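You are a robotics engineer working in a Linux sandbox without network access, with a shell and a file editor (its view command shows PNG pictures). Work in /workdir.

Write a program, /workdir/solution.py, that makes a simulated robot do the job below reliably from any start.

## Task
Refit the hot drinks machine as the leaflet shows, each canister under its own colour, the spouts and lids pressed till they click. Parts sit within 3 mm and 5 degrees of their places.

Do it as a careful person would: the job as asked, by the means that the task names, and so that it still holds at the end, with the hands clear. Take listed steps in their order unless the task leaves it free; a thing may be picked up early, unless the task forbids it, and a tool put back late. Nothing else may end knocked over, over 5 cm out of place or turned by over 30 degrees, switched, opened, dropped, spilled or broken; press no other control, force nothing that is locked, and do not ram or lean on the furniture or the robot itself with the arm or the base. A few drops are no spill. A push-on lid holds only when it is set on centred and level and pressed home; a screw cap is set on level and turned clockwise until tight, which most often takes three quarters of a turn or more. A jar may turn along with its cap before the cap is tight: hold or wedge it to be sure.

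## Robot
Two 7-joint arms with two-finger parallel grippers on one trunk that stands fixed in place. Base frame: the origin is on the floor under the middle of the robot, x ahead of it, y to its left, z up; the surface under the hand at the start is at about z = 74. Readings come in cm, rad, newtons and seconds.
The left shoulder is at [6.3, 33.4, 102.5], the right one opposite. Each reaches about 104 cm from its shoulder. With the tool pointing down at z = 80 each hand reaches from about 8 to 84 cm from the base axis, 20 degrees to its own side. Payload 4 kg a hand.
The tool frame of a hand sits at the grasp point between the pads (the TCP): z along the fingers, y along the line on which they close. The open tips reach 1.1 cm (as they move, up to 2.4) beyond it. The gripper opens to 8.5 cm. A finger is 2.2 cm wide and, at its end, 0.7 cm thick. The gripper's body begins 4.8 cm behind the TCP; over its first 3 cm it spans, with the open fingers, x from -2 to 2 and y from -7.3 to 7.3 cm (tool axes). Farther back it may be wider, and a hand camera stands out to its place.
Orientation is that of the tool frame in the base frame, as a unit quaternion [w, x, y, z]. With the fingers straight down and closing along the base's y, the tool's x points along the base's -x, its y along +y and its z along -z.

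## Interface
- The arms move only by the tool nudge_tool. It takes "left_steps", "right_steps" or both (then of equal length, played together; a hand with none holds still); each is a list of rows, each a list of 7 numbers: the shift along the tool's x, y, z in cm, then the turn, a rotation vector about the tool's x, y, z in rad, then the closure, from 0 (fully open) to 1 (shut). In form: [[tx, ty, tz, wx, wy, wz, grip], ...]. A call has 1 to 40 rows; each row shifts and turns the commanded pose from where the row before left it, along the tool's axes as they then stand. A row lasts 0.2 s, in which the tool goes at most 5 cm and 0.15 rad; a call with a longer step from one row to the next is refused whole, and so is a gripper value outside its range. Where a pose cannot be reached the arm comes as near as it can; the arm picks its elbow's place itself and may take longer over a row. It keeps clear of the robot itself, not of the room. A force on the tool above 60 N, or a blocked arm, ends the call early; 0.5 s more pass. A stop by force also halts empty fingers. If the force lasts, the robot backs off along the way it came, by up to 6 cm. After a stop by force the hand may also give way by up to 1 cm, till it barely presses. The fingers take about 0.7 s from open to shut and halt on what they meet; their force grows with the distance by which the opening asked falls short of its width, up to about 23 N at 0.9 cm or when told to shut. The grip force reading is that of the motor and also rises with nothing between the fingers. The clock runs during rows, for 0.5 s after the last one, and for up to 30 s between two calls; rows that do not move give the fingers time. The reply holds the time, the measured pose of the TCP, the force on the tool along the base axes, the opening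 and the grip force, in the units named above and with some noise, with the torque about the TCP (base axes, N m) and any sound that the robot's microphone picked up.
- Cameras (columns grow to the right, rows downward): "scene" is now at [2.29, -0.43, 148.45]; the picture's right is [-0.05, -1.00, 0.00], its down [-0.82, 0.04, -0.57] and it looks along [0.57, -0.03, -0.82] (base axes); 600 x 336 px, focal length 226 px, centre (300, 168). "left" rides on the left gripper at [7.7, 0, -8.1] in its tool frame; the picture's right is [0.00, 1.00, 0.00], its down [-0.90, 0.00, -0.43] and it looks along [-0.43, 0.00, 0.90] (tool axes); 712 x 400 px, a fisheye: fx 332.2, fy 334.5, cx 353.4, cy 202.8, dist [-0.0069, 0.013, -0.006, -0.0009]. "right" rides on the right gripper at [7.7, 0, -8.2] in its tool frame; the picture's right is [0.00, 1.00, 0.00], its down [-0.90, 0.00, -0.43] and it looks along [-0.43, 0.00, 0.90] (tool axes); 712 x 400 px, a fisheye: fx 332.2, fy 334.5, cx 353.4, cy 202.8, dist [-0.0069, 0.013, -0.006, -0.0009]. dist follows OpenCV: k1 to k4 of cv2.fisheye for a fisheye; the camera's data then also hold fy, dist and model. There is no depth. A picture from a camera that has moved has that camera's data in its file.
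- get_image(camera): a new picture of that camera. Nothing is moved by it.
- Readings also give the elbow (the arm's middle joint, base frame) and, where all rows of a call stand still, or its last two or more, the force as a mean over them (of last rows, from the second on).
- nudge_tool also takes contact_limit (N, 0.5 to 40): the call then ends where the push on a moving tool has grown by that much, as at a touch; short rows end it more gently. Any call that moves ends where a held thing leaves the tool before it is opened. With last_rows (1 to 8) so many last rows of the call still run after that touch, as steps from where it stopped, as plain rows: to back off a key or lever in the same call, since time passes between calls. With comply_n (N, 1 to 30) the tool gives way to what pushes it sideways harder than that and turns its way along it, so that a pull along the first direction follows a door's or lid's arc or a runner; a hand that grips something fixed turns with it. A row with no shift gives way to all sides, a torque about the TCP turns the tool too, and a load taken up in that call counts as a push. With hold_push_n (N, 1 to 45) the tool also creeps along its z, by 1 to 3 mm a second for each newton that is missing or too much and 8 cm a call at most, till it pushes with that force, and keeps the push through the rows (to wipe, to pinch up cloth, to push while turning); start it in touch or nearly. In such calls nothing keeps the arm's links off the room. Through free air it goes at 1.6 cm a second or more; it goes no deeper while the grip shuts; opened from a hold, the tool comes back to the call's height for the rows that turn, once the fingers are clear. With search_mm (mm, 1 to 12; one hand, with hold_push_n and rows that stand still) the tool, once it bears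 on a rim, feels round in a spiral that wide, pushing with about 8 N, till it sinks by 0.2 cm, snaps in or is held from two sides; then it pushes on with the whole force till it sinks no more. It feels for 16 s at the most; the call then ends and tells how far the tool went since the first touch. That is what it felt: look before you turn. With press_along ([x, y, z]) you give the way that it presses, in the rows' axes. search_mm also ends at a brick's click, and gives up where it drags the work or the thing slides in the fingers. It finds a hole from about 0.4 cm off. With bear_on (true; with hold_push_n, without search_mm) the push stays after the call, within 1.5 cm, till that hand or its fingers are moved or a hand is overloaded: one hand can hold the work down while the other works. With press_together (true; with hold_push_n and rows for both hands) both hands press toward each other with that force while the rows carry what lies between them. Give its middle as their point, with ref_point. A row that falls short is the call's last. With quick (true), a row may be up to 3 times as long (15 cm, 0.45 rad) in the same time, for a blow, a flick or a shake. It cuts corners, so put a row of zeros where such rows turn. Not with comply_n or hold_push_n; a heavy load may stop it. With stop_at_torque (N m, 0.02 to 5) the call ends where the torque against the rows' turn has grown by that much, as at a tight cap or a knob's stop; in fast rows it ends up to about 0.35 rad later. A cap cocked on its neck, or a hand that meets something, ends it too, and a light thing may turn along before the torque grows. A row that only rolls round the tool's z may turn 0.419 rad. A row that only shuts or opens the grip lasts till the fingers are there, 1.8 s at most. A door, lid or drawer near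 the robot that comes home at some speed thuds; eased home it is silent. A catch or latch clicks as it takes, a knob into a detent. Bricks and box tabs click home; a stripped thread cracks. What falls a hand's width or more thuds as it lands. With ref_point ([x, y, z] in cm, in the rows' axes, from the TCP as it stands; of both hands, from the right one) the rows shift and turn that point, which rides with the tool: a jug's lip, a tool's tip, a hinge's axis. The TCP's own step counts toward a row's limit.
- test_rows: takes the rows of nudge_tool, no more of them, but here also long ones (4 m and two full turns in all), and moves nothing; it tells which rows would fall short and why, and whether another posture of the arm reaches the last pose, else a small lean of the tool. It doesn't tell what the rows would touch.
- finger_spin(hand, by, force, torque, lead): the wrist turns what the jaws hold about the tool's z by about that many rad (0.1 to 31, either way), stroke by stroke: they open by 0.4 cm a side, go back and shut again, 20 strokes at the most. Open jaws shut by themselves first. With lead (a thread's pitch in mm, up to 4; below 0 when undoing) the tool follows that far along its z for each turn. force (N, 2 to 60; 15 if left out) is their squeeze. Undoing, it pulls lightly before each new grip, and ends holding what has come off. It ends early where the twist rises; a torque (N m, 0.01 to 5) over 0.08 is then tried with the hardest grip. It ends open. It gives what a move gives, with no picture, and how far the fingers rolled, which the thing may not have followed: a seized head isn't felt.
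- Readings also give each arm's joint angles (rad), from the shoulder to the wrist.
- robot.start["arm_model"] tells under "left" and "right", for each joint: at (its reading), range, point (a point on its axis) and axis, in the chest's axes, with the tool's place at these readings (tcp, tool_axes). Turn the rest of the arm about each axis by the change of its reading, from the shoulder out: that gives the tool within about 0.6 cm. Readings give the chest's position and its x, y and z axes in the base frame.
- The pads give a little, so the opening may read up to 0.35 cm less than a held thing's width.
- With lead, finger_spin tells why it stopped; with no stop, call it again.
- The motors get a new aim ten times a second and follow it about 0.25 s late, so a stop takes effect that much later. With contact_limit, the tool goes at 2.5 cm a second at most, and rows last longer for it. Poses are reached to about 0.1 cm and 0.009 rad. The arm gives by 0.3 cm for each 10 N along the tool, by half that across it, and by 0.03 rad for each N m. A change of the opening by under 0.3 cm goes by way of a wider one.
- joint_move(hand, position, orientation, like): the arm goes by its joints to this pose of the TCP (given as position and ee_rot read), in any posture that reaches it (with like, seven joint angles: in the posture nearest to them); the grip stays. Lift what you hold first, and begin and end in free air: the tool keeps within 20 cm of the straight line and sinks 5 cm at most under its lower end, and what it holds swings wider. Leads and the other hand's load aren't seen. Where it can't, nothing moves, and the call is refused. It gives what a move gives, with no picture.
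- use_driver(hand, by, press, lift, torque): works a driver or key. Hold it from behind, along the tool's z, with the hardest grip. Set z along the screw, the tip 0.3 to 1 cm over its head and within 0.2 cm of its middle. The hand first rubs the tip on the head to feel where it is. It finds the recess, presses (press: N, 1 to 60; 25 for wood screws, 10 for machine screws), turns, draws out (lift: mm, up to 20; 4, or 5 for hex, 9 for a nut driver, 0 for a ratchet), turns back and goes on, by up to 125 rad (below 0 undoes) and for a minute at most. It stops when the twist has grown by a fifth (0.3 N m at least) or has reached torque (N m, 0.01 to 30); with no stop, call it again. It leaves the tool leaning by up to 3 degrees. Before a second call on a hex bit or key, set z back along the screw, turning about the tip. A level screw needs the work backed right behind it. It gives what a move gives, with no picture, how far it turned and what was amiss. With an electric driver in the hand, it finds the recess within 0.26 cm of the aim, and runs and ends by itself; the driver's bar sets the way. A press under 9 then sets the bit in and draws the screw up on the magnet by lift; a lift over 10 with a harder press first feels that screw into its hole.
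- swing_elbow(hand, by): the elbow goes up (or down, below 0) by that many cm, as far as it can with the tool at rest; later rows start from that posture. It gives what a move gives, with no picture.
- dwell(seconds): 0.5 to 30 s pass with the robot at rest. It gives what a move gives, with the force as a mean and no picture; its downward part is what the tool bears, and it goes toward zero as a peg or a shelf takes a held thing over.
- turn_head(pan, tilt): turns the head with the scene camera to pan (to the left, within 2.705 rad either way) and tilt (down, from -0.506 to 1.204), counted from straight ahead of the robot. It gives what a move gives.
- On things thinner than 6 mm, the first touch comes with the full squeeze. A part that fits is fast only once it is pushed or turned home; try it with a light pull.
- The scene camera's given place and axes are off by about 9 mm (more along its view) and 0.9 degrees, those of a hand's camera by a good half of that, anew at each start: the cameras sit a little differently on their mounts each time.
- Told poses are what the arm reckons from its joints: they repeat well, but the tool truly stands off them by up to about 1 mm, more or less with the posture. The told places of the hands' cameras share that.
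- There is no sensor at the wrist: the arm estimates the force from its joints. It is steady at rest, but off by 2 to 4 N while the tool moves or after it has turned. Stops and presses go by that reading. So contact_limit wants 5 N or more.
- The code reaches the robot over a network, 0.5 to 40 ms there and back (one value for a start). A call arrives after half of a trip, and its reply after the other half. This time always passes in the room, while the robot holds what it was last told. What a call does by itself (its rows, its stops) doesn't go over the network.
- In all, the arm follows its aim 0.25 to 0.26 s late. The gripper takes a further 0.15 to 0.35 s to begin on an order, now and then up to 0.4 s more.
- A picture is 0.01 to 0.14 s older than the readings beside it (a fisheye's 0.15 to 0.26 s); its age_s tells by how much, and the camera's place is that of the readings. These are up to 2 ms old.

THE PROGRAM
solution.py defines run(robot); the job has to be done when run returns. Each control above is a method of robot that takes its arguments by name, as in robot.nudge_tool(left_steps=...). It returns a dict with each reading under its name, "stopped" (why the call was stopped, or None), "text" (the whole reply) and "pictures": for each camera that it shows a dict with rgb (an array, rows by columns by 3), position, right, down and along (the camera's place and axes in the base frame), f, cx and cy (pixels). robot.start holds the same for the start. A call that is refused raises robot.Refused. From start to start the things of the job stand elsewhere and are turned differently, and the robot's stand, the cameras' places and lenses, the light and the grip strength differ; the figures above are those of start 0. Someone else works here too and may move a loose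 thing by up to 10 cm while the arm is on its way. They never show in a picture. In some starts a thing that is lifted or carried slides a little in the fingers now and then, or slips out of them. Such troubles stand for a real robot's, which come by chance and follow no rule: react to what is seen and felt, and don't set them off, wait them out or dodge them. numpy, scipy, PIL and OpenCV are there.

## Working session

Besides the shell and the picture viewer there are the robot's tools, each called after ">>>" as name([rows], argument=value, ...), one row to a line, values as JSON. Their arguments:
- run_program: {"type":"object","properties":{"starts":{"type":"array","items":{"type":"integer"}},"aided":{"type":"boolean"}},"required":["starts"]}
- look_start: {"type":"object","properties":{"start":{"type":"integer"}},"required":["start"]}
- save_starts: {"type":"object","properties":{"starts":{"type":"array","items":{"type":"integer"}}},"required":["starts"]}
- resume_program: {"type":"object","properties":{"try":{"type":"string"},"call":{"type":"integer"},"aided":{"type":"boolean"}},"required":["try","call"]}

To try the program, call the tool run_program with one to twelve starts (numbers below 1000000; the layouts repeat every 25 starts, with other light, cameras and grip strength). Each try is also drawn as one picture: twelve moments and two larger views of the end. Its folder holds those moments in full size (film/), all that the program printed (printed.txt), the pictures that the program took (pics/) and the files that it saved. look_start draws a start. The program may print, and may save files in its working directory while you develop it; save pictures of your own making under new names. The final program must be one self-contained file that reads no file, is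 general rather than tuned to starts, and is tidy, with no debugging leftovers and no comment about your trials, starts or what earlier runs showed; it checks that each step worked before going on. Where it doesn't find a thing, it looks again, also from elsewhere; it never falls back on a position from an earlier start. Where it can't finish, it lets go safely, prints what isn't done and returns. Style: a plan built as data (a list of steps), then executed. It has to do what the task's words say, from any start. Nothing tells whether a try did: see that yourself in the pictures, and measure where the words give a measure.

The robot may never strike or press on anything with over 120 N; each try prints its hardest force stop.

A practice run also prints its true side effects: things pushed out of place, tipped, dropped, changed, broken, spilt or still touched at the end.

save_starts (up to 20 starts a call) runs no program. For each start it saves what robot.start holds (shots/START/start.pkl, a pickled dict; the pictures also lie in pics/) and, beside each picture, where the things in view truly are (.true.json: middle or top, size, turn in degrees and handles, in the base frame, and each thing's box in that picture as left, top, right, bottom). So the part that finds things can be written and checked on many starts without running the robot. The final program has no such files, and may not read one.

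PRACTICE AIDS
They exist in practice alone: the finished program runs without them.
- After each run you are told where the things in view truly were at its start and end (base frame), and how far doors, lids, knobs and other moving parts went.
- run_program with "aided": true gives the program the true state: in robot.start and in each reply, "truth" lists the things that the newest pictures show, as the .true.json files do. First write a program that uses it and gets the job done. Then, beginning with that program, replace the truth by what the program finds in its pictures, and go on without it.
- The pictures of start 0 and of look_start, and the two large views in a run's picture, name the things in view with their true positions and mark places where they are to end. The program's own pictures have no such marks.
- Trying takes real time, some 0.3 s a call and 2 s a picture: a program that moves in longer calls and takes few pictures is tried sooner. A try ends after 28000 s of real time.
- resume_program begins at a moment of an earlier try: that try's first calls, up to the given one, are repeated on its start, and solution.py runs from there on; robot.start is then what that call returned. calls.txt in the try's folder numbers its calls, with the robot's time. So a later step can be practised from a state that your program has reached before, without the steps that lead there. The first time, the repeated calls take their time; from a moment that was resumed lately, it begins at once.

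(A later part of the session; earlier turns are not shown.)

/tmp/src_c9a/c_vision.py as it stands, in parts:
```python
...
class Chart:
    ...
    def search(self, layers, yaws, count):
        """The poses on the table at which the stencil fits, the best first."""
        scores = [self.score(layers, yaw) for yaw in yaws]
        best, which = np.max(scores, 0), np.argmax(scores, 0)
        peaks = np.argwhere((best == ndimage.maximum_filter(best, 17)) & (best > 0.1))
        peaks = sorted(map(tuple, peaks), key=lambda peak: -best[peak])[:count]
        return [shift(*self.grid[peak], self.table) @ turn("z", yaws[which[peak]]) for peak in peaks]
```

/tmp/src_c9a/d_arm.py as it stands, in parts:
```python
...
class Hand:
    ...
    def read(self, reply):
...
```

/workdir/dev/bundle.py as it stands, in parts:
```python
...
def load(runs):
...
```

```bash
cd /workdir; cat src/d_arm.py | sed -n 95,200p; cat dev/calls.py dev/pics.py
```

```text
class Slid(Exception):
    """The held part has moved in the fingers."""


class Hand:
    """One arm with its gripper and camera: its last readings, and the calls that move it."""

    def __init__(self, robot, name):
        self.robot, self.name, self.arm = robot, name, Arm(robot.start, name)
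        self.closure, self.mount, self.clicked = 0.0, np.zeros(6), False
        self.load, self.grasp, self.source = None, None, None  # the part held, how, and where it stood
        self.parking = shift(28, 66 * self.arm.side, 110)
        self.parked = self.arm.guess(self.parking @ pointing(self.arm.bearing(self.parking) - 90))[0][0]
        self.read(robot.start)
        picture = robot.start["pictures"][name]
        axes = [picture[axis] for axis in ("right", "down", "along")]
        self.told = inverse(self.pose) @ placed(picture["position"], axes)

    @property
    def camera(self):
        """The camera's pose in the tool frame: as told, and corrected for how it sits on its mount."""
        return self.told @ twist(self.mount)

    def read(self, reply):
        self.pose = shift(*reply[self.name + "_position"])
        self.pose[:3, :3] = Rotation.from_quat(np.roll(reply[self.name + "_ee_rot"], -1)).as_matrix()
        self.joints = np.array(reply[self.name + "_joint angles"])
        self.opening = reply[self.name + "_grip_width"]
        self.force = np.array(reply[self.name + "_force"])  # dev
        self.clicked |= any(word in str(reply.get("heard")) for word in ("snap", "click"))
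        return reply.get("stopped") or ("out of reach" if "out of reach" in reply.get("text", "") else None)

    def rows(self, poses):
        return [[*untwist(inverse(a) @ b).tolist(), self.closure] for a, b in zip([self.pose, *poses], poses)]

    def follow(self, poses, rest=2, **guards):
        """Goes through the poses and comes to rest; returns why it stopped early, if it did."""
        rows = self.rows(list(poses)) + [[0.0] * 6 + [self.closure]] * rest
        for first in range(0, len(rows), 40):
            stopped = self.read(self.robot.nudge_tool(**{self.name + "_steps": rows[first:first + 40]}, **guards))
            if stopped:
                return stopped
        return None

    def glide(self, goal, corners=(), stride=0.5, limit=7):
        """Goes slowly to a near pose, and stops at a touch; returns why it stopped, if it did."""
        return self.follow(sweep(self.pose, goal, corners, stride=stride), contact_limit=limit)

    def feel(self, force, way, **search):
        """Presses that way (in the base's axes) with the force."""
        return self.follow([], 5, hold_push_n=force, press_along=(way @ self.pose[:3, :3]).tolist(), **search)

    def balls(self):
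        """The hand and its load, in the tool frame."""
        balls = hand_balls(round(self.opening, 1))
        return np.r_[balls, carried(self.load.kind.balls, inverse(self.grasp.tool))[0]] if self.load else balls

    def carrying(self):
        return [(self.load.kind.solids, self.pose @ inverse(self.grasp.tool))] if self.load else []

    def can_follow(self, poses):
        sparse = list(poses)[::-1][::1 + len(poses) // 40][::-1]
        return "fall short" not in self.robot.test_rows(**{self.name + "_steps": self.rows(sparse)})["text"]

    def set_jaws(self, opening):
        closure = float(np.clip(1 - opening / WIDEST, 0, 1))
        if closure != self.closure:
            self.closure = closure
            self.follow([], 1)

    def take_posture(self, joints):
        pose = self.arm.forward(joints)[0][0]
        quaternion = np.roll(Rotation.from_matrix(pose[:3, :3]).as_quat(), 1)
        with contextlib.suppress(self.robot.Refused):
            self.read(self.robot.joint_move(hand=self.name, position=pose[:3, 3].tolist(),
                                            orientation=quaternion.tolist(), like=list(joints)))

    def view(self, reply=None):
        return View((reply or self.robot.get_image(camera=self.name))["pictures"][self.name], self)


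def sweep(start, goal, corners=(), spin=None, stride=4.0):
    """Poses from start to goal by way of the corners, turning about the vertical by spin degrees."""
    spin = wrap(heading_of(goal) - heading_of(start)) if spin is None else spin
    rest = untwist(inverse(turn("z", spin) @ start) @ goal)[3:]
    points = np.array([start[:3, 3], *corners, goal[:3, 3]])
    lengths = np.linalg.norm(np.diff(points, axis=0), axis=1)
    shares = np.linalg.norm(np.diff(points[:, :2], axis=0), axis=1)
    shares[len(shares) // 2] += 1e-3
    shares /= shares.sum()
    angle = np.radians(abs(spin)) + np.linalg.norm(rest)
    counts = np.ceil(np.maximum(lengths / stride, shares * angle / min(0.13, stride / 20))).astype(int)
    marks = np.concatenate([leg + np.arange(1, count + 1) / count for leg, count in enumerate(np.maximum(counts, 1))])
    done = np.interp(marks, range(len(points)), np.r_[0, shares.cumsum()])[:, None]
    poses = np.tile(np.eye(4), (len(marks), 1, 1))
    poses[:, :3, :3] = (Rotation.from_rotvec(done * (0, 0, np.radians(spin))).as_matrix() @ start[:3, :3]
                        @ Rotation.from_rotvec(done * rest).as_matrix())
    poses[:, :3, 3] = np.array([np.interp(marks, range(len(points)), column) for column in points.T]).T
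    return poses
import sys,pickle,numpy as np
log=pickle.load(open(f'/workdir/runs/{sys.argv[1]}/log.pkl','rb'))[1]
for i in range(int(sys.argv[2]),int(sys.argv[3])+1):
    n,k,r=log[i-1]
    if isinstance(r,tuple): print(i,n,r); continue
    if n=='get_image':
        if len(sys.argv)>4: print(i,'img',[(t['centre'],t['tilt'],t['yaw']) for t in r.get('truth') or [] if sys.argv[4] in t['name']])
        continue
    if n=='test_rows': print(i,n,r['text'][:200]); continue
    h='left' if 'left_steps' in k or k.get('hand')=='left' else 'right'; rows=k.get(h+'_steps',[])
    print(i,n,h,len(rows),{a:b for a,b in k.items() if 'steps' not in a and a not in('position','orientation','like')},r['time_s'],r[h+'_position'],r[h+'_force'],r[h+'_grip_width'],r.get('heard'),r['stopped'])
from eng import *
run=sys.argv[1]; calls=[int(c) for c in sys.argv[2:]]
W,V=runworld(run)
ims=[]
for c in calls:
    v=min(V,key=lambda v:abs(v.call-c)); im=(255*(v.rgb/255.)**.7).astype(np.uint8)[::-1,::-1].copy(); cv2.putText(im,str(v.call),(60,30),0,1,(255,0,0),2); ims.append(im)
show(sheet(ims,2))
```

```bash
cd /workdir; sed -n 250,312p runs/019_start112/notes.txt | cut -c1-160; dev/py calls.py 019_start112 204 268 | cut -c1-220; dev/py pics.py 019_start112 211 215 222 255 267 284
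```

```text
 631 #284 aim [-0.01 -0.04  0.03] [0.11 0.04]
 633 #285 touch [ 0.03 -0.01  1.77] [-0.4  0.4  0.4] False
 650 #286 felt [0.39 0.   1.71] [-2.   1.8  5.9] False
 651 #287 slid or stuck
 654 #288 posture [ 0.88   0.681  0.546  1.114 -0.333  1.442 -0.909] [ 0.615  0.651  0.002  1.099 -0.003  1.403 -1.13 ]
 659 #291 travel right 7 [0.07 0.24] None
 659 #292 register 0.89 216 [-0.054 -0.002 -0.049  0.     0.002  0.002]
 659 #292 load steam trap 54 firm 0.26 sag 0.12 0.14 loose 0.81 [-0.02  0.01 -0.3   0.01 -0.05  0.  ] 
 659 #292 base funnel 0.42 74 [-0.   -0.02  0.  ] 
 662 #294 register 0.82 185 [-0.066 -0.015 -0.073 -0.     0.002  0.001]
 662 #294 load steam trap 54 firm 0.61 sag 0.23 0.27 loose 0.79 [ 0.   -0.    0.01  0.    0.   -0.  ] 
 662 #294 base funnel 0.58 52 [-0.02 -0.02  0.  ] 
 662 #294 aim [ 0.03  0.   -0.21] [0.04 0.2 ]
 663 #295 touch [ 0.   -0.    1.81] [0.9 0.7 2.8] False
 680 #296 felt [ 0.02 -0.29  1.73] [-0.2  1.   7.3] False
 682 #297 slid or stuck
 687 #300 travel right 5 [0.05 0.59] None
 687 #301 register 0.77 171 [ 0.014  0.013 -0.039 -0.     0.     0.001]
 687 #301 load steam trap 54 firm 0.74 sag 0.28 0.20 loose 0.76 [-0.    0.02 -0.   -0.   -0.    0.  ] 
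 687 #301 base funnel 0.36 67 [-0.01  0.02  0.  ] 
 689 #303 register 0.7 160 [ 0.007  0.022 -0.058 -0.001  0.     0.   ]
 689 #303 load steam trap 54 firm 0.64 sag 0.22 0.24 loose 0.80 [ 0.    0.01  0.   -0.    0.   -0.  ] 
 689 #303 base funnel 0.57 52 [-0.02  0.04  0.  ] 
 689 #303 aim [-0.01  0.02  0.07] [0.04 0.15]
 691 #304 touch [-0.01  0.05  1.74] [-0.3 -0.7 -0.5] False
 708 #305 felt [0.26 0.04 1.71] [-1.6  3.6  5.8] False
 709 #306 slid or stuck
 714 #309 travel right 3 [0.07 0.14] None
 714 #310 register 0.77 195 [-0.017 -0.003 -0.047 -0.001  0.001  0.001]
 714 #310 load steam trap 54 firm 0.76 sag 0.32 0.22 loose 0.77 [-0.01 -0.01 -0.   -0.   -0.    0.  ] 
 714 #310 base funnel 0.42 67 [0.01 0.   0.  ] 
 717 #312 register 0.78 166 [-0.017  0.003 -0.05  -0.     0.001  0.   ]
 717 #312 load steam trap 54 firm 0.63 sag 0.22 0.20 loose 0.79 [-0. -0.  0. -0. -0.  0.] 
 717 #312 base funnel 0.54 54 [ 0.   -0.02  0.  ] 
 717 #312 aim [ 0.02 -0.02  0.06] [0.03 0.05]
 719 #313 touch [-0.03 -0.05  1.76] [-0.7  1.5  1.3] False
 736 #314 felt [ 0.07 -0.4   1.72] [1.5 2.9 8.6] False
 737 #315 slid or stuck
 743 #318 travel right 7 [0.03 0.16] None
 743 #319 register 0.86 301 [-0.052 -0.037 -0.042  0.001  0.001 -0.003]
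 743 #319 load steam trap 54 firm 0.73 sag 0.23 0.20 loose 0.74 [ 0.01  0.    0.01 -0.    0.    0.  ] 
 743 #319 base funnel 0.39 68 [-0.03  0.04  0.  ] 
 745 #321 register 0.91 190 [-0.024 -0.012 -0.051 -0.001  0.002  0.001]
 745 #321 load steam trap 55 firm 0.60 sag 0.20 0.23 loose 0.77 [-0.  0.  0. -0.  0.  0.] 
 745 #321 base funnel 0.64 53 [-0.01  0.05  0.  ] 
 745 #321 aim [0.   0.07 0.07] [0.06 0.26]
 747 #322 touch [0.02 0.03 1.74] [ 1.  -1.2  1.1] False
 764 #323 felt [ 0.09 -0.27  1.68] [1.6 0.8 8.3] False
 765 #324 slid or stuck
 768 #325 TROUBLE the steam trap doesn't go in
 769 #327 load steam trap 58 firm 0.75 sag 0.25 0.19 loose 0.74 [ 0. -0. -0. -0. -0.  0.] 
 775 #329 travel right 21 [0.17 0.59] None
 784 #334 observe steam trap 0.89 54 [0.02 0.01 0.   0.   0.   0.  ] 
 784 #334 move steam trap right True 1.6 -15/0 -44/0 5.7 7.7 7.7
 784 #334 posture [-0.309  0.675 -0.606  1.803  0.45   0.84   2.114] [ 0.087  0.583 -0.004  1.82  -0.042  0.773  2.564]
 789 #337 travel right 3 [0.02 0.13] None
 789 #338 observe steam trap 0.89 54 [-0.01  0.    0.    0.    0.    0.  ] 
 793 #340 close 0.9 58 [-0.06 -0.    0.    0.    0.    0.  ] 
 795 #341 grip right steam trap 5.76 [-1.  -0.7 -0.3]
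 795 #342 held [ 0.87 58.  ] [-0.05 -0.01  0.    0.   -0.   -0.  ] 
 802 #345 travel right 13 [0.15 0.26] None
 802 #346 register 0.87 285 [-0.003  0.047 -0.012 -0.001  0.     0.001]
 802 #346 load steam trap 58 firm 0.77 sag 0.25 0.13 loose 0.77 [-0.01  0.01 -0.   -0.   -0.   -0.  ] 
205 test_rows every row is in reach
206 nudge_tool right 17 {} 426.2 [45.72, -45.94, 83.84] [-1.3, -0.4, 0.3] 7.71 None None
208 nudge_tool right 17 {'contact_limit': 7} 430.4 [45.85, -45.95, 76.79] [-1.8, 0.8, -1.1] 7.71 None None
210 nudge_tool right 1 {} 432.2 [45.85, -45.96, 76.81] [-2.8, 0.9, -1.1] 5.63 None None
212 nudge_tool right 14 {'contact_limit': 12} 435.6 [45.81, -45.92, 82.79] [2.3, -0.1, -2.1] 5.63 None None
213 test_rows every row is in reach
214 nudge_tool right 20 {} 440.2 [51.62, -0.51, 99.87] [2.7, 0.4, -0.9] 5.6 None None
216 nudge_tool right 18 {'contact_limit': 12} 444.5 [52.06, -0.52, 99.22] [0.1, -0.8, 1.4] 5.6 None None
217 joint_move right 0 {'hand': 'right'} 448.2 [52.05, -0.52, 99.2] [-2.5, 0.1, 1.5] 5.6 None None
218 test_rows every row is in reach
219 nudge_tool right 6 {} 450.0 [52.01, -0.5, 99.25] [0.4, 0.8, 0.9] 5.6 None None
221 nudge_tool right 11 {'contact_limit': 7} 452.9 [51.82, -0.58, 94.93] [0.3, -1.4, 1.4] 5.6 None None
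223 nudge_tool right 15 {'contact_limit': 6} 455.5 [51.96, -0.55, 93.81] [-3.4, -0.3, 1.6] 5.6 None stopped in row 10 (right hand): the force on the tool changed by as much as was asked; the commanded pose now lies on th
224 nudge_tool right 5 {'hold_push_n': 10, 'press_along': [-0.04041336574555606, -0.000831287586538337, 0.9991827004257352], 'search_mm': 3} 472.6 [51.83, -0.63, 93.74] [-0.6, -3.9, 7.0] 5.6 None None
225 nudge_tool right 5 {'contact_limit': 15} 474.2 [51.75, -0.32, 94.4] [0.1, 1.1, 0.2] 5.6 None None
226 nudge_tool right 12 {'contact_limit': 12} 477.1 [51.9, -0.51, 98.92] [0.2, -1.4, -1.8] 5.6 None None
227 test_rows every row is in reach
228 nudge_tool right 6 {} 479.1 [51.9, -0.57, 98.88] [-0.3, 0.1, 0.5] 5.6 None None
230 nudge_tool right 10 {'contact_limit': 7} 481.7 [51.94, -0.55, 94.88] [0.2, -0.4, 0.4] 5.6 None None
232 nudge_tool right 15 {'contact_limit': 6} 484.4 [51.85, -0.49, 93.8] [0.9, 0.3, 1.3] 5.6 None stopped in row 10 (right hand): the force on the tool changed by as much as was asked; the commanded pose now lies on the r
233 nudge_tool right 5 {'hold_push_n': 10, 'press_along': [-0.03839590016665582, -0.004312031749685957, 0.9992533018372178], 'search_mm': 3} 501.5 [51.94, -0.54, 93.76] [-0.3, -0.2, 6.5] 5.6 None None
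234 nudge_tool right 5 {'contact_limit': 15} 503.0 [51.89, -0.55, 94.41] [-1.7, -0.9, -0.9] 5.6 None None
235 nudge_tool right 11 {'contact_limit': 12} 505.8 [51.95, -0.59, 98.9] [1.1, 0.1, 0.8] 5.6 None None
236 test_rows every row is in reach
237 nudge_tool right 10 {} 508.5 [51.98, -0.5, 98.86] [0.5, -0.3, 0.4] 5.6 None None
239 nudge_tool right 10 {'contact_limit': 7} 511.2 [51.89, -0.5, 94.87] [0.5, 1.1, -0.4] 5.6 None None
241 nudge_tool right 15 {'contact_limit': 6} 513.6 [51.97, -0.49, 93.83] [-0.8, -1.4, 0.7] 5.6 None stopped in row 9 (right hand): the force on the tool changed by as much as was asked; the commanded pose now lies on the
242 nudge_tool right 5 {'hold_push_n': 10, 'press_along': [-0.03396984240443855, -0.002646948700852752, 0.9994193531594194], 'search_mm': 3} 530.8 [52.06, -0.28, 93.81] [-1.1, -4.3, 10.4] 5.6 None None
243 nudge_tool right 5 {'contact_limit': 15} 532.3 [51.83, -0.25, 94.36] [0.6, -0.9, -2.3] 5.6 None None
244 nudge_tool right 12 {'contact_limit': 12} 535.3 [51.93, -0.53, 98.86] [-0.6, -0.2, -0.5] 5.6 None None
245 test_rows every row is in reach
246 nudge_tool right 26 {} 541.2 [51.73, -0.56, 98.9] [-2.2, 0.3, 2.0] 5.6 None None
248 nudge_tool right 10 {'contact_limit': 7} 543.9 [51.75, -0.49, 94.85] [1.5, 0.7, 0.7] 5.6 None None
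250 nudge_tool right 15 {'contact_limit': 6} 546.6 [51.82, -0.47, 93.74] [-1.5, -0.8, 0.5] 5.6 None stopped in row 10 (right hand): the force on the tool changed by as much as was asked; the commanded pose now lies on th
251 nudge_tool right 5 {'hold_push_n': 10, 'press_along': [-0.03437625916471949, -0.003117479380943382, 0.9994040995153807], 'search_mm': 3} 563.8 [51.92, -0.63, 93.65] [-5.4, 3.6, 6.8] 5.6 None None
252 nudge_tool right 5 {'contact_limit': 15} 565.3 [51.99, -0.94, 94.39] [1.5, 0.3, -1.6] 5.6 None None
253 nudge_tool right 13 {'contact_limit': 12} 568.5 [51.71, -0.57, 98.92] [-1.3, -0.4, 2.1] 5.6 None None
254 nudge_tool right 2 {} 569.6 [51.71, -0.58, 98.9] [-1.0, -0.2, 2.0] 5.6 None None
256 nudge_tool right 40 {'contact_limit': 6} 572.7 [51.76, -0.61, 93.73] [-1.5, -1.1, 1.3] 5.6 None stopped in row 12 (right hand): the force on the tool changed by as much as was asked; the commanded pose now lies on th
257 nudge_tool right 1 {} 573.8 [51.76, -0.61, 93.73] [-1.4, -1.4, 1.2] 7.07 None None
258 nudge_tool right 8 {} 576.0 [51.48, -0.73, 100.75] [-0.3, -0.4, -1.2] 7.07 None None
259 test_rows every row is in reach
260 nudge_tool right 24 {} 581.4 [47.39, -23.33, 94.87] [2.0, 1.3, -3.0] 7.07 None None
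262 test_rows every row is in reach
263 nudge_tool right 16 {} 585.3 [48.63, -22.05, 95.0] [-0.7, -0.3, -0.9] 7.07 None None
265 test_rows every row is in reach
266 nudge_tool right 28 {} 591.6 [48.65, -24.68, 95.02] [1.0, 1.6, -0.5] 7.07 None None
268 nudge_tool right 1 {} 595.9 [48.65, -24.68, 95.03] [0.7, 1.3, 0.1] 7.68 None None
```

View /tmp/v.png

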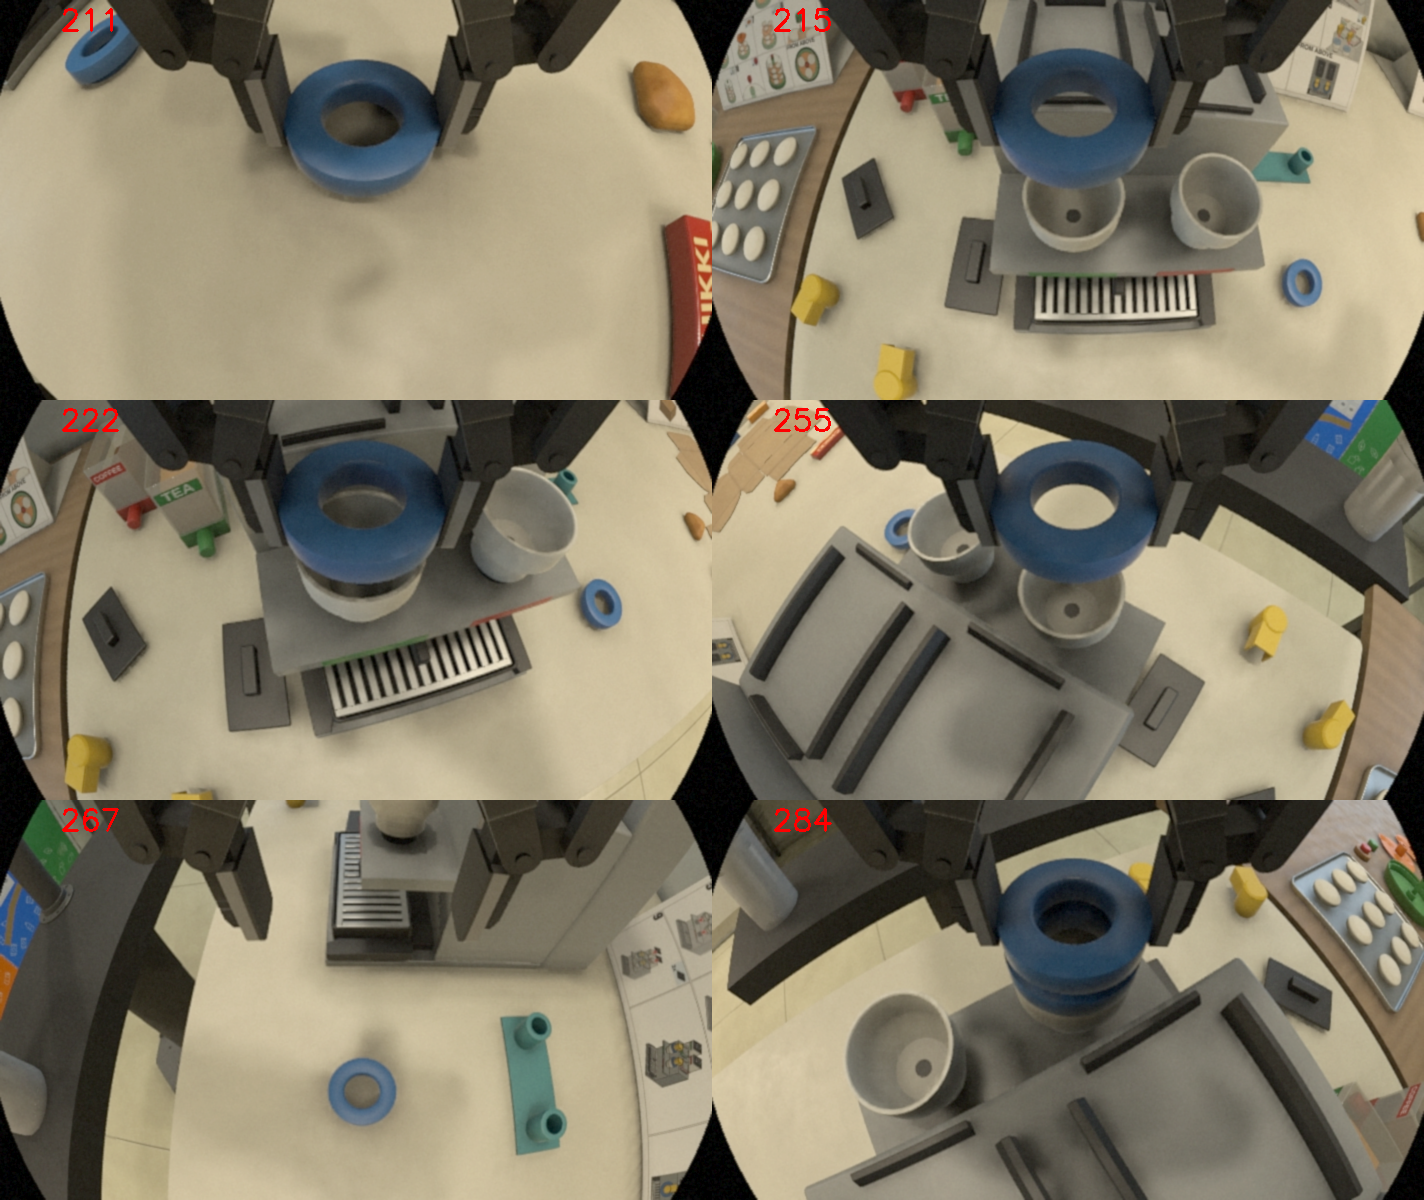

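```bash
cd /workdir; cat dev/t5.py; cat dev/eng.py | head -60; sed -n 1,284p src/c_vision.py
```

```text
from plantest import *
def go(a):
    run,call=a.split(':'); J=restore(run,int(call)); W,P=J.world,J.planner; P.failures=[]; t0=time.time()
    step=next(s for s in PLAN if not J.is_done(s)); out=[a]
    for n in range(4):
        parts=[p for p in W.loose if p.kind is step.kind]; m=P.plan(parts,step)
        if m is None: out.append('FAIL'); break
        out.append(f"{m.part.kind.name} {m.pick.hand.name} {desc(m.pick)}>{desc(m.place)} w{m.pick.grasp.width} c{m.cost:.0f} up{m.place.part[2,2]:.1f};"); m.part.pose=m.place.part
        if m.final: break
    return ' '.join(out)+f' [{time.time()-t0:.0f}s]'
if __name__=='__main__':
    from multiprocessing import Pool
    for o in Pool(2).imap(go,sys.argv[1:]): print(o,flush=True)
import glob,pickle,json,sys
for _f in sorted(glob.glob('/workdir/src/[a-z]_*.py')): exec(compile(open(_f).read(),_f,'exec'))
from base import quat_R
def note(*a): print(*a)
def truth(*a): return ''
def show(im,f='/tmp/v.png'): cv2.imwrite(f,np.ascontiguousarray(im[:,:,::-1]))
def sheet(ims,k):
    ims=list(ims)
    while len(ims)%k: ims.append(ims[0]*0)
    return np.vstack([np.hstack(ims[i:i+k]) for i in range(0,len(ims),k)])
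def oldviews(run,X=None):
    out=[]
    for n,h,r in pickle.load(open(f'/workdir/runs/{run}/shots.pkl','rb')):
        v=View(r['pictures'][h],h,np.eye(4),8.53); v.name=n
        CT=np.eye(4); CT[:3,:3]=np.array([[0,-0.9028,-0.43],[1,0,0],[0,-0.43,0.9028]]); CT[:3,3]=(7.69,0.04,-8.15) if h=='right' else (7.69,-0.07,-8.1)
        v.tool=v.told@inverse(CT)
        if X: v.pose=v.told@twist(X[h])
        out.append(v)
    return out
def draw(view,items,k=2,crop=None,gamma=0.7,width=1.5):
    """items: (outline, pose)"""
    im=(255*(view.rgb/255.)**gamma).astype(np.uint8)
    im=cv2.resize(im,None,fx=k,fy=k,interpolation=cv2.INTER_CUBIC); allp=[]
    for o,pose in items:
        if not len(o.points): continue
        px,n,off,st=o.match(inverse(view.pose)@pose,width); allp.append(px)
        for p,f,s in zip(px,off,st):
            cv2.circle(im,tuple(int(v) for v in np.round(((p+.5)*k-.5)*4)),5,(0,255,0) if s>0 and abs(f)<1 else (255,0,0),-1,cv2.LINE_AA,2)
    if crop:
        P=np.concatenate(allp)*k if allp else np.array([[300.,200],[400,300]])*k
        c=(P.min(0)+P.max(0))/2; h=max((P.max(0)-P.min(0)).max()*0.62,30)
        M=np.array([[crop/2/h,0,crop/2-c[0]*crop/2/h],[0,crop/2/h,crop/2-c[1]*crop/2/h]])
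        im=cv2.warpAffine(im,M,(crop,crop),flags=cv2.INTER_AREA)
    return im[::-1,::-1]
def pose_of(d,h):
    P=shift(*d[h+'_position']); P[:3,:3]=quat_R(d[h+'_ee_rot']); return P
def startviews(s):
    d=pickle.load(open(f'/workdir/shots/{s}/start.pkl','rb'))
    return [View(d['pictures'][h],h,pose_of(d,h),d[h+'_grip_width']) for h in HANDS]
np.set_printoptions(suppress=True, linewidth=200, precision=3)
def unpack(r):
    if not isinstance(r, dict) or not r.get('pictures'): return r
    return {**r, 'pictures': {c: {**p, 'rgb': cv2.imdecode(p['rgb'],1)} for c, p in r['pictures'].items()}}
def loadlog(run):
    run=f'/workdir/runs/{run}'
    start,log=pickle.load(open(run+'/log.pkl','rb'))
    return unpack(start),[(n,k,unpack(r)) for n,k,r in log]
class Replay:
    class Refused(Exception): pass
    def __init__(s,run): s.start,s.log=loadlog(run); s.i=0
    def __getattr__(s,name):
        def call(**k):
            n,kk,r=s.log[s.i]; s.i+=1
            assert n==name,(s.i,n,name)
            if isinstance(r,tuple): raise s.Refused(r[1])
            return r
        return call
class Kin:
    """kinematic stand-in for the robot: no pictures but those of the start"""
    class Refused(Exception): pass
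# ---------------------------------------------------------------- pictures

# Weights of the relative steps in red, green and blue that mark the way into each paint.
PAINTS = {"black": (-0.2, -0.35, -0.15), "shade": (-0.9, -1.0, -0.3), "case": (0.6, 1.0, 0.4),
          "blue": (-0.8, 0.0, 0.8), "yellow": (0.4, 0.4, -0.8), "red": (1.0, -0.7, -0.3),
          "green": (-1.0, 1.5, -0.5), "teal": (-1.0, 0.5, 0.5), "steel": (0.6, 1.0, 0.4),
          "powder": (0.9, 0.0, -0.9)}
EITHER_WAY = ("case", "steel")


class View:
    """A picture of a hand's fisheye camera, with the pose and opening of that hand."""

    def __init__(self, picture, hand):
        self.hand, self.tool, self.opening, self.pose = hand, hand.pose, hand.opening, hand.pose @ hand.camera
        self.rgb = cv2.GaussianBlur(np.asarray(picture["rgb"], np.uint8), (0, 0), 0.6)
        self.focal = np.array([picture["f"], picture["fy"]], float)
        self.centre = np.array([picture["cx"], picture["cy"]], float) - 0.5
        self.distortion = np.r_[np.array(picture["dist"], float)[::-1], 1.0]

    def pixels(self, local):
        """Where points given in the camera's axes show."""
        radius = np.hypot(local[..., 0], local[..., 1]) + 1e-9
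        angle = np.minimum(np.arctan2(radius, local[..., 2]), 1.5)
        scale = angle * np.polyval(self.distortion, angle ** 2) / radius
        return self.centre + self.focal * local[..., :2] * scale[..., None]

    def project(self, points):
        return self.pixels(apply(inverse(self.pose), points))

    def rays(self):
        """The directions in which every fourth pixel of every fourth row looks."""
        rows, columns = np.mgrid[:self.rgb.shape[0]:4, :self.rgb.shape[1]:4]
        flat = (np.dstack([columns, rows]) - self.centre) / self.focal
        angle = np.linalg.norm(flat, axis=-1, keepdims=True)
        return np.dstack([unit(flat) * np.sin(angle), np.cos(angle)]) @ self.pose[:3, :3].T

    def shows(self, pixels, border=6):
        size = np.array(self.rgb.shape[1::-1])
        return (((pixels > border) & (pixels < size - 1 - border)).all(-1)
                & (np.linalg.norm((pixels - self.centre) / self.focal, axis=-1) < 0.98))

    def colours(self, pixels):
        flat = pixels.reshape(len(pixels), -1, 2).astype(np.float32)
        values = cv2.remap(self.rgb, flat, None, cv2.INTER_LINEAR, borderMode=cv2.BORDER_REPLICATE)
        return values.reshape(pixels.shape[:-1] + (3,)).astype(np.float32)

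    def fingers(self):
        return gripper(round(self.opening, 1)), self.tool


class Outline:
    """The points of a shape's edges that a view should show, in the shape's own frame."""

    def __init__(self, solids, pose, view, others=()):
        self.view = view
        eye = apply(inverse(pose), view.pose[:3, 3])
        found = []
        for solid in solids:
            if solid.paint not in PAINTS:
                continue
            rays = unit(solid.points - eye)
            facing = np.einsum("nfk,nk->nf", solid.faces, rays) < 0
            keep = facing.sum(1) == 1
            if solid.paint == "case":
                keep = facing.any(1) & (solid.points[:, 2] > 0.05)
                for other in solids:
                    keep &= (other is solid) | (other.gap(solid.points) > 0.05)
            outward = unit(np.cross(solid.tangents, rays))
            outward *= np.where((outward * solid.faces.sum(1)).sum(1) < 0, -1, 1)[:, None]
            found.append((solid.points[keep], solid.tangents[keep], outward[keep],
                          np.full(keep.sum(), solid.paint, "U8")))
        points, tangents, outward, paints = map(np.concatenate, zip(*found))
        reach = np.linalg.norm(points - eye, axis=1)
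        aside = outward * (1.6 * reach / view.focal[0])[:, None]
        rays = unit(np.r_[points - aside, points + aside] - eye) @ pose[:3, :3].T
        depth, met = first_hit([(solids, pose), view.fingers(), *others], view.pose[:3, 3], rays)
        (inner_depth, outer_depth), (inner, outer) = depth.reshape(2, -1), met.reshape(2, -1)
        keep = (inner == paints) & (outer_depth > reach - 0.6) & view.shows(view.project(apply(pose, points)))
        keep &= np.where(paints == "case", inner_depth > reach - 0.6, outer != paints)
        self.points, self.tangents, self.outward = points[keep], tangents[keep], outward[keep]
        self.weights = np.array([PAINTS[paint] for paint in paints[keep]], np.float32).reshape(-1, 3)
        self.either_way = np.isin(paints[keep], EITHER_WAY)

    def steps(self, to_camera, reach):
        """Pixels, their outward normals, and the strength of an edge at each offset along those."""
        pixels, ahead, beside = (self.view.pixels(apply(to_camera, self.points + 0.05 * step))
                                 for step in (0, self.tangents, self.outward))
        along = unit(ahead - pixels)
        normals = along[:, ::-1] * (1, -1)
        normals *= np.where((normals * (beside - pixels)).sum(1) < 0, -1, 1)[:, None]
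        offsets = np.arange(-reach - 1, reach + 2)[:, None, None]
        spots = (pixels[:, None, None] + offsets * normals[:, None, None]
                 + np.array([-2, -0.7, 0.7, 2])[:, None] * along[:, None, None])
        profile = self.view.colours(spots).mean(2)
        level = (profile.max(1) + profile.min(1)) / 2 + 12
        strength = np.einsum("nlc,nc->nl", profile[:, :-2] - profile[:, 2:], self.weights / level)
        return pixels, normals, np.where(self.either_way[:, None], abs(strength), strength)

    def match(self, to_camera, width):
        """Pixels, normals, the offset to the most likely edge, and its strength."""
        reach = int(2.2 * width) + 2
        pixels, normals, strength = self.steps(to_camera, reach)
        before, middle, after = strength[:, :-2], strength[:, 1:-1], strength[:, 2:]
        offsets = np.arange(1 - reach, reach) + np.clip(
            (after - before) / (2 * (2 * middle - before - after) + 1e-6), -0.5, 0.5)
        peaks = np.where((middle >= before) & (middle > after) & (middle > 0.05), middle, 0)
        best = np.arange(len(pixels)), (np.minimum(peaks, 0.5) * np.exp(-0.5 * (offsets / width) ** 2)).argmax(1)
        return pixels, normals, offsets[best], peaks[best]


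def fit(outlines, to_camera, spreads, widths, values):
    """The parameters with which to_camera(view, parameters) lays the outlines on the pictures' edges."""
    spreads = np.asarray(spreads, float)
    nudges = np.diag(spreads * 1e-3)
    outlines = [outline for outline in outlines if len(outline.points)]
    for width in widths if outlines else ():
        slopes, offsets, weights = [], [], []
        for outline in outlines:
            view = outline.view
            pixels, normals, offset, strength = outline.match(to_camera(view, values), width)
            moved = np.array([view.pixels(apply(to_camera(view, values + nudge), outline.points)) for nudge in nudges])
            slopes.append(((moved - pixels) * normals).sum(2).T / nudges.diagonal())
            offsets.append(offset)
            weights.append(np.minimum(strength / 0.25, 1))
        slopes, offsets, weights = map(np.concatenate, (slopes, offsets, weights))
        step = np.zeros(len(spreads))
        for scale in np.array([1.0, 0.6, 0.4, 0.3]) * width + 0.2:
            trust = weights / (1 + ((offsets - slopes @ step) / scale) ** 2) ** 1.5 / max(1.0, width / 2) ** 2 / 4
            information = (slopes.T * trust) @ slopes + np.diag(spreads ** -2.0)
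            step = np.linalg.solve(information, (slopes.T * trust) @ offsets - values / spreads ** 2)
        values = values + step
    return values


def support(outlines, pose):
    """The share of the outlines' points that lie on an edge of their kind, and the number of points."""
    hits = [np.zeros(0)]
    for outline in outlines:
        if len(outline.points):
            to_camera = inverse(outline.view.pose) @ pose
            reach = np.linalg.norm(apply(to_camera, outline.points), axis=1)
            slack = np.maximum(1.3, 0.07 * outline.view.focal[0] / reach)
            _, _, offset, strength = outline.match(to_camera, slack.mean() + 0.2)
            hits.append(np.minimum(strength / 0.1, 1) * np.exp(-0.5 * (offset / slack) ** 4))
    hits = np.concatenate(hits)
    return hits.sum() / (len(hits) + 5), len(hits)


def refine(solids, pose, views, spreads, widths, others=(), frame=None):
    """A shape's pose fitted to the views, with its support; spreads bound the shift and turn in the frame."""
    spreads = np.asarray(spreads, float)
    frame = shift(*pose[:3, 3]) if frame is None else frame
    free, start = np.flatnonzero(spreads), inverse(frame) @ pose

    def moved(values):
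        change = np.zeros(6)
        change[free] = values
        return frame @ twist(change) @ start

    values = np.zeros(len(free))
    for stage in widths:
        outlines = [Outline(solids, pose, view, others) for view in views]
        values = fit(outlines, lambda view, values: inverse(view.pose) @ moved(values), spreads[free], stage, values)
        pose = moved(values)
    return (pose, *support(outlines, pose))


# ---------------------------------------------------------------- coarse search

CELL = 0.25


def ramp(values, low, high):
    return np.clip((values - low) / (high - low), 0, 1)


def cues(view, table):
    """For each paint, how much each pixel looks like it, judged against the table top's colour."""
    rgb = view.rgb.astype(np.float32) + 6
    sample = rgb[::4, ::4][table]
    sample = sample[sample.sum(1) >= np.median(sample.sum(1))]
    red, green, blue = np.log(rgb / np.median(sample, 0)).transpose(2, 0, 1)
    light = (red + green + blue) / 3
    plain = ramp(abs(red - blue) + abs(2 * green - red - blue), 0.75, 0.45)
    return {"black": ramp(light, -0.4, -0.8) * plain,
            "steel": ramp(blue - red, 0.02, 0.1) * ramp(light, -0.8, -0.6) * plain,
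            "shade": (ramp(blue - red, 0.0, 0.08) + ramp(light, -0.1, -0.35)) / 2 * ramp(light, -1.2, -0.9) * plain,
            "blue": ramp(blue - red, 0.4, 0.7) * ramp(blue - green, 0.15, 0.3),
            "yellow": ramp(green - blue, 0.3, 0.55),
            "red": ramp(red - green, 0.35, 0.6) * ramp(green - blue, 0.2, 0.05),
            "green": ramp(green - red, 0.15, 0.35) * ramp(green - blue, -0.05, 0.05),
            "teal": ramp(green - red, 0.2, 0.4) * ramp(abs(green - blue), 0.3, 0.2),
            "powder": ramp(red - blue, 0.12, 0.28) * ramp(red - green, 0.06, 0.14) * ramp(green - blue, 0.45, 0.3)}


def slopes(image, paint):
    """Across x and y of a chart, the way into the paint: unit vectors at clear edges."""
    level = image @ np.float32(PAINTS[paint])
    across = [cv2.Sobel(level, -1, *order, scale=1 / 4) for order in ((0, 1), (1, 0))]
    return across / np.sqrt(across[0] ** 2 + across[1] ** 2 + np.float32(0.01))


def stencil(solids, pose, paints):
    """What a shape shows from above: for each paint and height, weights for its area and for its edges (x, y)."""
    corners = apply(pose, np.concatenate([solid.corners for solid in solids if solid.paint in paints]))
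    half = int((np.hypot(*corners[:, :2].T).max() + 1.6) / CELL)
    grid = (np.mgrid[-half:half + 1, -half:half + 1].reshape(2, -1).T) * CELL
    depth, met = first_hit([(solids, pose)], np.array([0, 0, 5000.0]), unit(np.c_[grid, np.full(len(grid), -5000)]))
    height, met = (5000 - depth).reshape(2 * half + 1, -1), met.reshape(2 * half + 1, -1)
    layers = []
    for paint in paints:
        inside = met == paint
        if inside.any():
            away, nearest = ndimage.distance_transform_edt(~inside, CELL, return_indices=True)
            around = (away > 0.45) & (away < 1.4)
            top = height[inside].max()
            level = np.round(top - np.round(top - height[tuple(nearest)]), 1)
            edges = np.array(np.gradient(inside.astype(float))) * (paint not in EITHER_WAY)
            area = inside / inside.sum() - around / around.sum()
            weights = np.array([0.65 * area, *0.35 * edges / (np.hypot(*edges).sum() + 1e-9)])
            layers += [(paint, z, np.float32(weights * (level == z) / len(paints))) for z in np.unique(level[inside])]
    return layers


class Chart:
    """A stretch of the table, with the paints that the views show at any height over it.

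    The higher the bias, the less a view counts where it looks at a slant."""

    def __init__(self, views, xs, ys, table, bodies=(), bias=4):
        self.views, self.table, self.bias, self.layers = [], table, bias, {}
        self.grid = np.stack(np.meshgrid(np.arange(*xs, CELL), np.arange(*ys, CELL), indexing="ij"), -1)
        self.padded = [fft.next_fast_len(size + 48, True) for size in self.grid.shape[:2]]
        for view in views:
            rays = view.rays()
            depth = first_hit([view.fingers(), *bodies], view.pose[:3, 3], rays.reshape(-1, 3))[0]
            depth = ndimage.minimum_filter(depth.reshape(rays.shape[:2]), 3)
            bare = np.isinf(depth) & (rays[..., 2] < -0.6) & (rays @ view.pose[:3, 2] > 0.6)
            if bare.sum() > 200:
                self.views.append((view, cues(view, bare), np.float32(np.minimum(depth, 999))))

    def sight(self, height):
        """For each view, the pixels that show the cells at that height and the weight that it has there."""
        points = np.dstack([self.grid, np.full(self.grid.shape[:2], self.table + height)])[::4, ::4]
        for view, _, depth in self.views:
            way = points - view.pose[:3, 3]
            reach = np.linalg.norm(way, axis=-1)
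            pixels = view.project(points)
            coarse = np.dstack([pixels, reach, view.shows(pixels) * (-way[..., 2] / reach) ** self.bias * 40 / reach])
            fine = cv2.warpAffine(np.float32(coarse), np.eye(2, 3) * 4, self.grid.shape[1::-1])
            pixels = fine[..., :2].copy()
            yield pixels, fine[..., 3] * (cv2.remap(depth, pixels / 4, None, cv2.INTER_NEAREST) > fine[..., 2] - 1)

    def layer(self, paint, height):
        """Spectra of how much the cells at that height look like the paint, and like its edges across x and y."""
        if (paint, height) not in self.layers:
            sums, total = np.zeros((3, *self.grid.shape[:2]), np.float32), np.float32(1e-2)
            for (view, maps, _), (pixels, weight) in zip(self.views, self.sight(height)):
                sums[0] += weight * cv2.remap(maps[paint], pixels, None, cv2.INTER_LINEAR)
                colours = cv2.remap(view.rgb, pixels, None, cv2.INTER_LINEAR)
                sums[1:] += weight * slopes(np.log(colours + np.float32(12)), paint)
                total = total + weight
            self.layers[paint, height] = fft.rfft2(sums / total, self.padded)
        return self.layers[paint, height]

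    def score(self, layers, yaw):
        """How well the stencil, turned by yaw, fits at each cell."""
        half, spectrum = len(layers[0][2][0]) // 2, 0
        turning = cv2.getRotationMatrix2D((half, half), yaw, 1)
        cos, sin = np.float32([np.cos(np.radians(yaw)), np.sin(np.radians(yaw))])
        for paint, height, weights in layers:
            area, x, y = (cv2.warpAffine(each, turning, each.shape)[::-1, ::-1] for each in weights)
            wanted = fft.rfft2([area, cos * x - sin * y, sin * x + cos * y], self.padded)
            spectrum = spectrum + (self.layer(paint, height) * wanted).sum(0)
        return fft.irfft2(spectrum, self.padded)[half:half + self.grid.shape[0], half:half + self.grid.shape[1]]

    def search(self, layers, yaws, count):
        """The poses on the table at which the stencil fits, the best first."""
        scores = [self.score(layers, yaw) for yaw in yaws]
        best, which = np.max(scores, 0), np.argmax(scores, 0)
        peaks = np.argwhere((best == ndimage.maximum_filter(best, 17)) & (best > 0.1))
        peaks = sorted(map(tuple, peaks), key=lambda peak: -best[peak])[:count]
        return [shift(*self.grid[peak], self.table) @ turn("z", yaws[which[peak]]) for peak in peaks]
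```

```bash
cd /workdir; cat > dev/slips.py <<'EOF'
import glob,pickle,re,os,numpy as np
for d in sorted(glob.glob('/workdir/runs/0*')):
    if d.split('/')[-1].startswith('018') or not os.path.exists(d+'/notes.txt'): continue
    N=open(d+'/notes.txt').read().split('\n')
    ev=[l for l in N if 'left the tool' in l and 'TROUBLE' in l or 'in the fingers as' in l]
    if not ev: continue
    m=[float(x) for x in re.findall(r'-?\d+\.\d*',next(l for l in N if ' machine [' in l).split('machine')[1])[:2]]
    log=pickle.load(open(d+'/log.pkl','rb'))[1]
    for l in ev:
        c=int(re.search(r'#(\d+)',l)[1]); 
        mv=[x for x in N[:N.index(l)] if ' move ' in x][-1].split()
        h='left' if 'left' in mv else 'right'
        r=next(log[i][2] for i in range(c-1,0,-1) if log[i][0]=='nudge_tool')
        print(os.path.basename(d),c,mv[3:5],np.round(np.array(r[h+'_position'])-[*m,74],1),l.split('TROUBLE')[1][:50])
EOF
dev/py slips.py
```

```text
014_start25 131 ['spout', 'right'] [ 15.  -37.8   8.8]  stopped in row 9 (right hand): the held thing lef
015_start34 82 ['grille', 'left'] [-13.2   1.2   9.3]  stopped in row 14 (left hand): the held thing lef
015_start34 169 ['spout', 'right'] [-11.6   0.2  23. ]  stopped in row 20 (right hand): the held thing le
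015_start37 330 ['lid', 'left'] [-0.8 26.2 39.2]  stopped in row 14 (left hand): the held thing lef
015_start39 237 ['tea', 'canister'] [-6.  18.2 22.5]  stopped in row 10 (left hand): the held thing lef
015_start39 279 ['tea', 'canister'] [ -3.9 -26.1  16.1]  stopped in row 14 (right hand): the held thing le
015_start42 148 ['spout', 'right'] [  7.  -23.9  16.3]  stopped in row 17 (right hand): the held thing le
015_start42 286 ['tea', 'canister'] [ -2.5 -23.   24.5]  stopped in row 8 (left hand): the held thing left
017_start34 234 ['steam', 'trap'] [ -1.5 -14.9  25.8]  stopped in row 13 (right hand): the held thing le
019_start101 219 ['steam', 'trap'] [ 0.3 -7.3 25.9]  stopped in row 14 (right hand): the held thing le
019_start101 267 ['tea', 'canister'] [ -3.6 -17.1  33. ]  stopped in row 1 (left hand): the held thing left
019_start101 299 ['tea', 'canister'] [-15.  -22.2  35.6]  stopped in row 11 (right hand): the held thing le
019_start103 90 ['grille', 'left'] [-5.6  0.   8.1]  the grille isn't in the fingers as it should be
```

```bash
cd /workdir; for d in runs/019_*; do echo "== $d moves $(grep -c ' move ' $d/notes.txt) felt $(grep -c ' felt ' $d/notes.txt) again $(grep -c ' again ' $d/notes.txt) slid $(grep -c 'slid or' $d/notes.txt)"; [ $d != runs/019_start112 ] && grep "TROUBLE\|moved?\| again \|slid or" $d/notes.txt | cut -c1-150; grep "inspect grille\|inspect drip" $d/notes.txt | cut -c1-170; done
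```

```text
== runs/019_start100 moves 14 felt 1 again 0 slid 0
 136 #68 inspect drip tray 125 level 0.85 [-0.04  0.07 -0.01  0.    0.    0.  ] free 0.90 [-0.04 -0.01 -0.05  0.01  0.01  0.02] 
 186 #99 inspect grille 86 level 0.68 [0.03 0.16 0.01 0.   0.   0.  ] free 0.68 [ 0.01  0.18  0.04 -0.01  0.01  0.  ] 
== runs/019_start101 moves 20 felt 0 again 0 slid 0
 161 #75 TROUBLE the grille has been moved
 167 #81 moved? grille 0.39 122 [37.4 22.5 74.1] True
 167 #81 TROUBLE the grille has been moved
 440 #219 TROUBLE stopped in row 14 (right hand): the held thing left the tool; the commanded pose is now the measured one
 559 #267 TROUBLE stopped in row 1 (left hand): the held thing left the tool; the commanded pose is now the measured one
 614 #299 TROUBLE stopped in row 11 (right hand): the held thing left the tool; the commanded pose is now the measured one
 137 #65 inspect drip tray 125 level 0.78 [-0.    0.09 -0.01  0.    0.    0.  ] free 0.93 [-0.05  0.21 -0.04 -0.01  0.02 -0.02] 
 231 #115 inspect grille 81 level 0.66 [-0.16 -0.02  0.    0.    0.   -0.  ] free 0.66 [-0.21 -0.05  0.02  0.01 -0.    0.  ] 
== runs/019_start102 moves 14 felt 0 again 0 slid 0
 122 #66 inspect drip tray 125 level 0.85 [-0.02  0.08 -0.01  0.    0.   -0.  ] free 0.91 [-0.06 -0.04 -0.02  0.01  0.01  0.02] 
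 172 #97 inspect grille 78 level 0.57 [ 0.04 -0.09  0.    0.    0.    0.  ] free 0.72 [-0.05  0.06  0.04 -0.03  0.02 -0.02] 
== runs/019_start103 moves 16 felt 0 again 0 slid 0
 151 #71 moved? grille 0.22 124 [38.  25.3 74. ] True
 151 #71 TROUBLE the grille has been moved
 192 #90 TROUBLE the grille isn't in the fingers as it should be
 147 #67 inspect drip tray 125 level 0.86 [-0.03  0.01 -0.    0.    0.    0.  ] free 0.92 [-0.06  0.1  -0.02 -0.01  0.01 -0.01] 
 270 #131 inspect grille 76 level 0.66 [0.08 0.19 0.   0.   0.   0.  ] free 0.66 [ 0.09  0.23  0.02 -0.01  0.01 -0.01] 
== runs/019_start110 moves 16 felt 0 again 0 slid 0
 136 #70 inspect drip tray 125 level 0.80 [ 0.    0.05 -0.01  0.    0.    0.  ] free 0.92 [ 0.03 -0.   -0.08  0.    0.01  0.01] 
 185 #101 inspect grille 85 level 0.71 [ 0.11 -0.08  0.01  0.    0.   -0.  ] free 0.70 [ 0.09 -0.08  0.04 -0.    0.01 -0.  ] 
== runs/019_start111 moves 17 felt 0 again 0 slid 0
 264 #128 moved? spout 0.5 46 [ 68.9 -17.   74. ] False
 138 #69 inspect drip tray 122 level 0.87 [-0.03 -0.14 -0.    0.    0.    0.  ] free 0.93 [-0.11 -0.23 -0.01  0.01  0.01  0.02] 
 186 #100 inspect grille 71 level 0.56 [0.07 0.07 0.   0.   0.   0.01] free 0.75 [-0.08  0.28  0.12 -0.03  0.03 -0.02] 
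== runs/019_start112 moves 18 felt 43 again 0 slid 45
 131 #66 inspect drip tray 125 level 0.73 [-0.    0.03 -0.    0.    0.   -0.  ] free 0.88 [-0.21  0.01  0.03  0.    0.03  0.  ] 
 184 #100 inspect grille 83 level 0.67 [-0.09  0.17  0.01  0.    0.    0.01] free 0.67 [-0.18  0.2   0.06 -0.01  0.    0.  ] 
== runs/019_start113 moves 15 felt 0 again 0 slid 0
 121 #64 inspect drip tray 125 level 0.72 [-0.01 -0.07 -0.    0.    0.   -0.  ] free 0.90 [-0.1  -0.18 -0.04  0.01  0.02  0.01] 
 166 #94 inspect grille 85 level 0.63 [ 0.08 -0.13  0.01  0.    0.    0.  ] free 0.69 [ 0.05 -0.07  0.03 -0.02  0.01 -0.  ] 
== runs/019_start114 moves 15 felt 0 again 0 slid 0
 137 #68 inspect drip tray 123 level 0.69 [-0.   -0.02 -0.    0.    0.   -0.  ] free 0.89 [-0.24 -0.04  0.03  0.    0.03  0.  ] 
 187 #99 inspect grille 81 level 0.56 [-0.02  0.11  0.01  0.    0.    0.  ] free 0.64 [-0.12  0.27  0.11 -0.02  0.04 -0.02] 
== runs/019_start115 moves 16 felt 0 again 0 slid 0
 124 #64 inspect drip tray 125 level 0.81 [-0.02  0.04 -0.01  0.    0.    0.  ] free 0.89 [-0.13  0.02 -0.    0.    0.02  0.01] 
 208 #103 inspect grille 84 level 0.64 [ 0.03  0.17  0.    0.    0.   -0.01] free 0.67 [ 0.05  0.14  0.02  0.01  0.01 -0.  ] 
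== runs/019_start119 moves 18 felt 1 again 0 slid 1
 136 #67 moved? drip tray 0.03 192 [ 42.8 -27.7  74. ] False
 136 #67 TROUBLE the drip tray has been moved
 870 #418 slid or stuck
 218 #106 inspect drip tray 125 level 0.76 [-0.03  0.   -0.01  0.    0.   -0.  ] free 0.88 [-0.17 -0.02  0.    0.    0.02  0.  ] 
 299 #144 inspect grille 86 level 0.67 [0.07 0.13 0.   0.   0.   0.  ] free 0.67 [0.09 0.12 0.01 0.   0.01 0.  ] 
== runs/019_start121 moves 15 felt 1 again 0 slid 2
 589 #278 slid or stuck
 747 #361 slid or stuck
 128 #66 inspect drip tray 125 level 0.78 [-0.03 -0.05 -0.    0.    0.   -0.  ] free 0.84 [-0.18  0.01  0.02 -0.01  0.02 -0.01] 
 210 #105 inspect grille 73 level 0.67 [ 0.08  0.2  -0.    0.    0.    0.  ] free 0.67 [ 0.13  0.21 -0.01 -0.    0.   -0.  ] 
```

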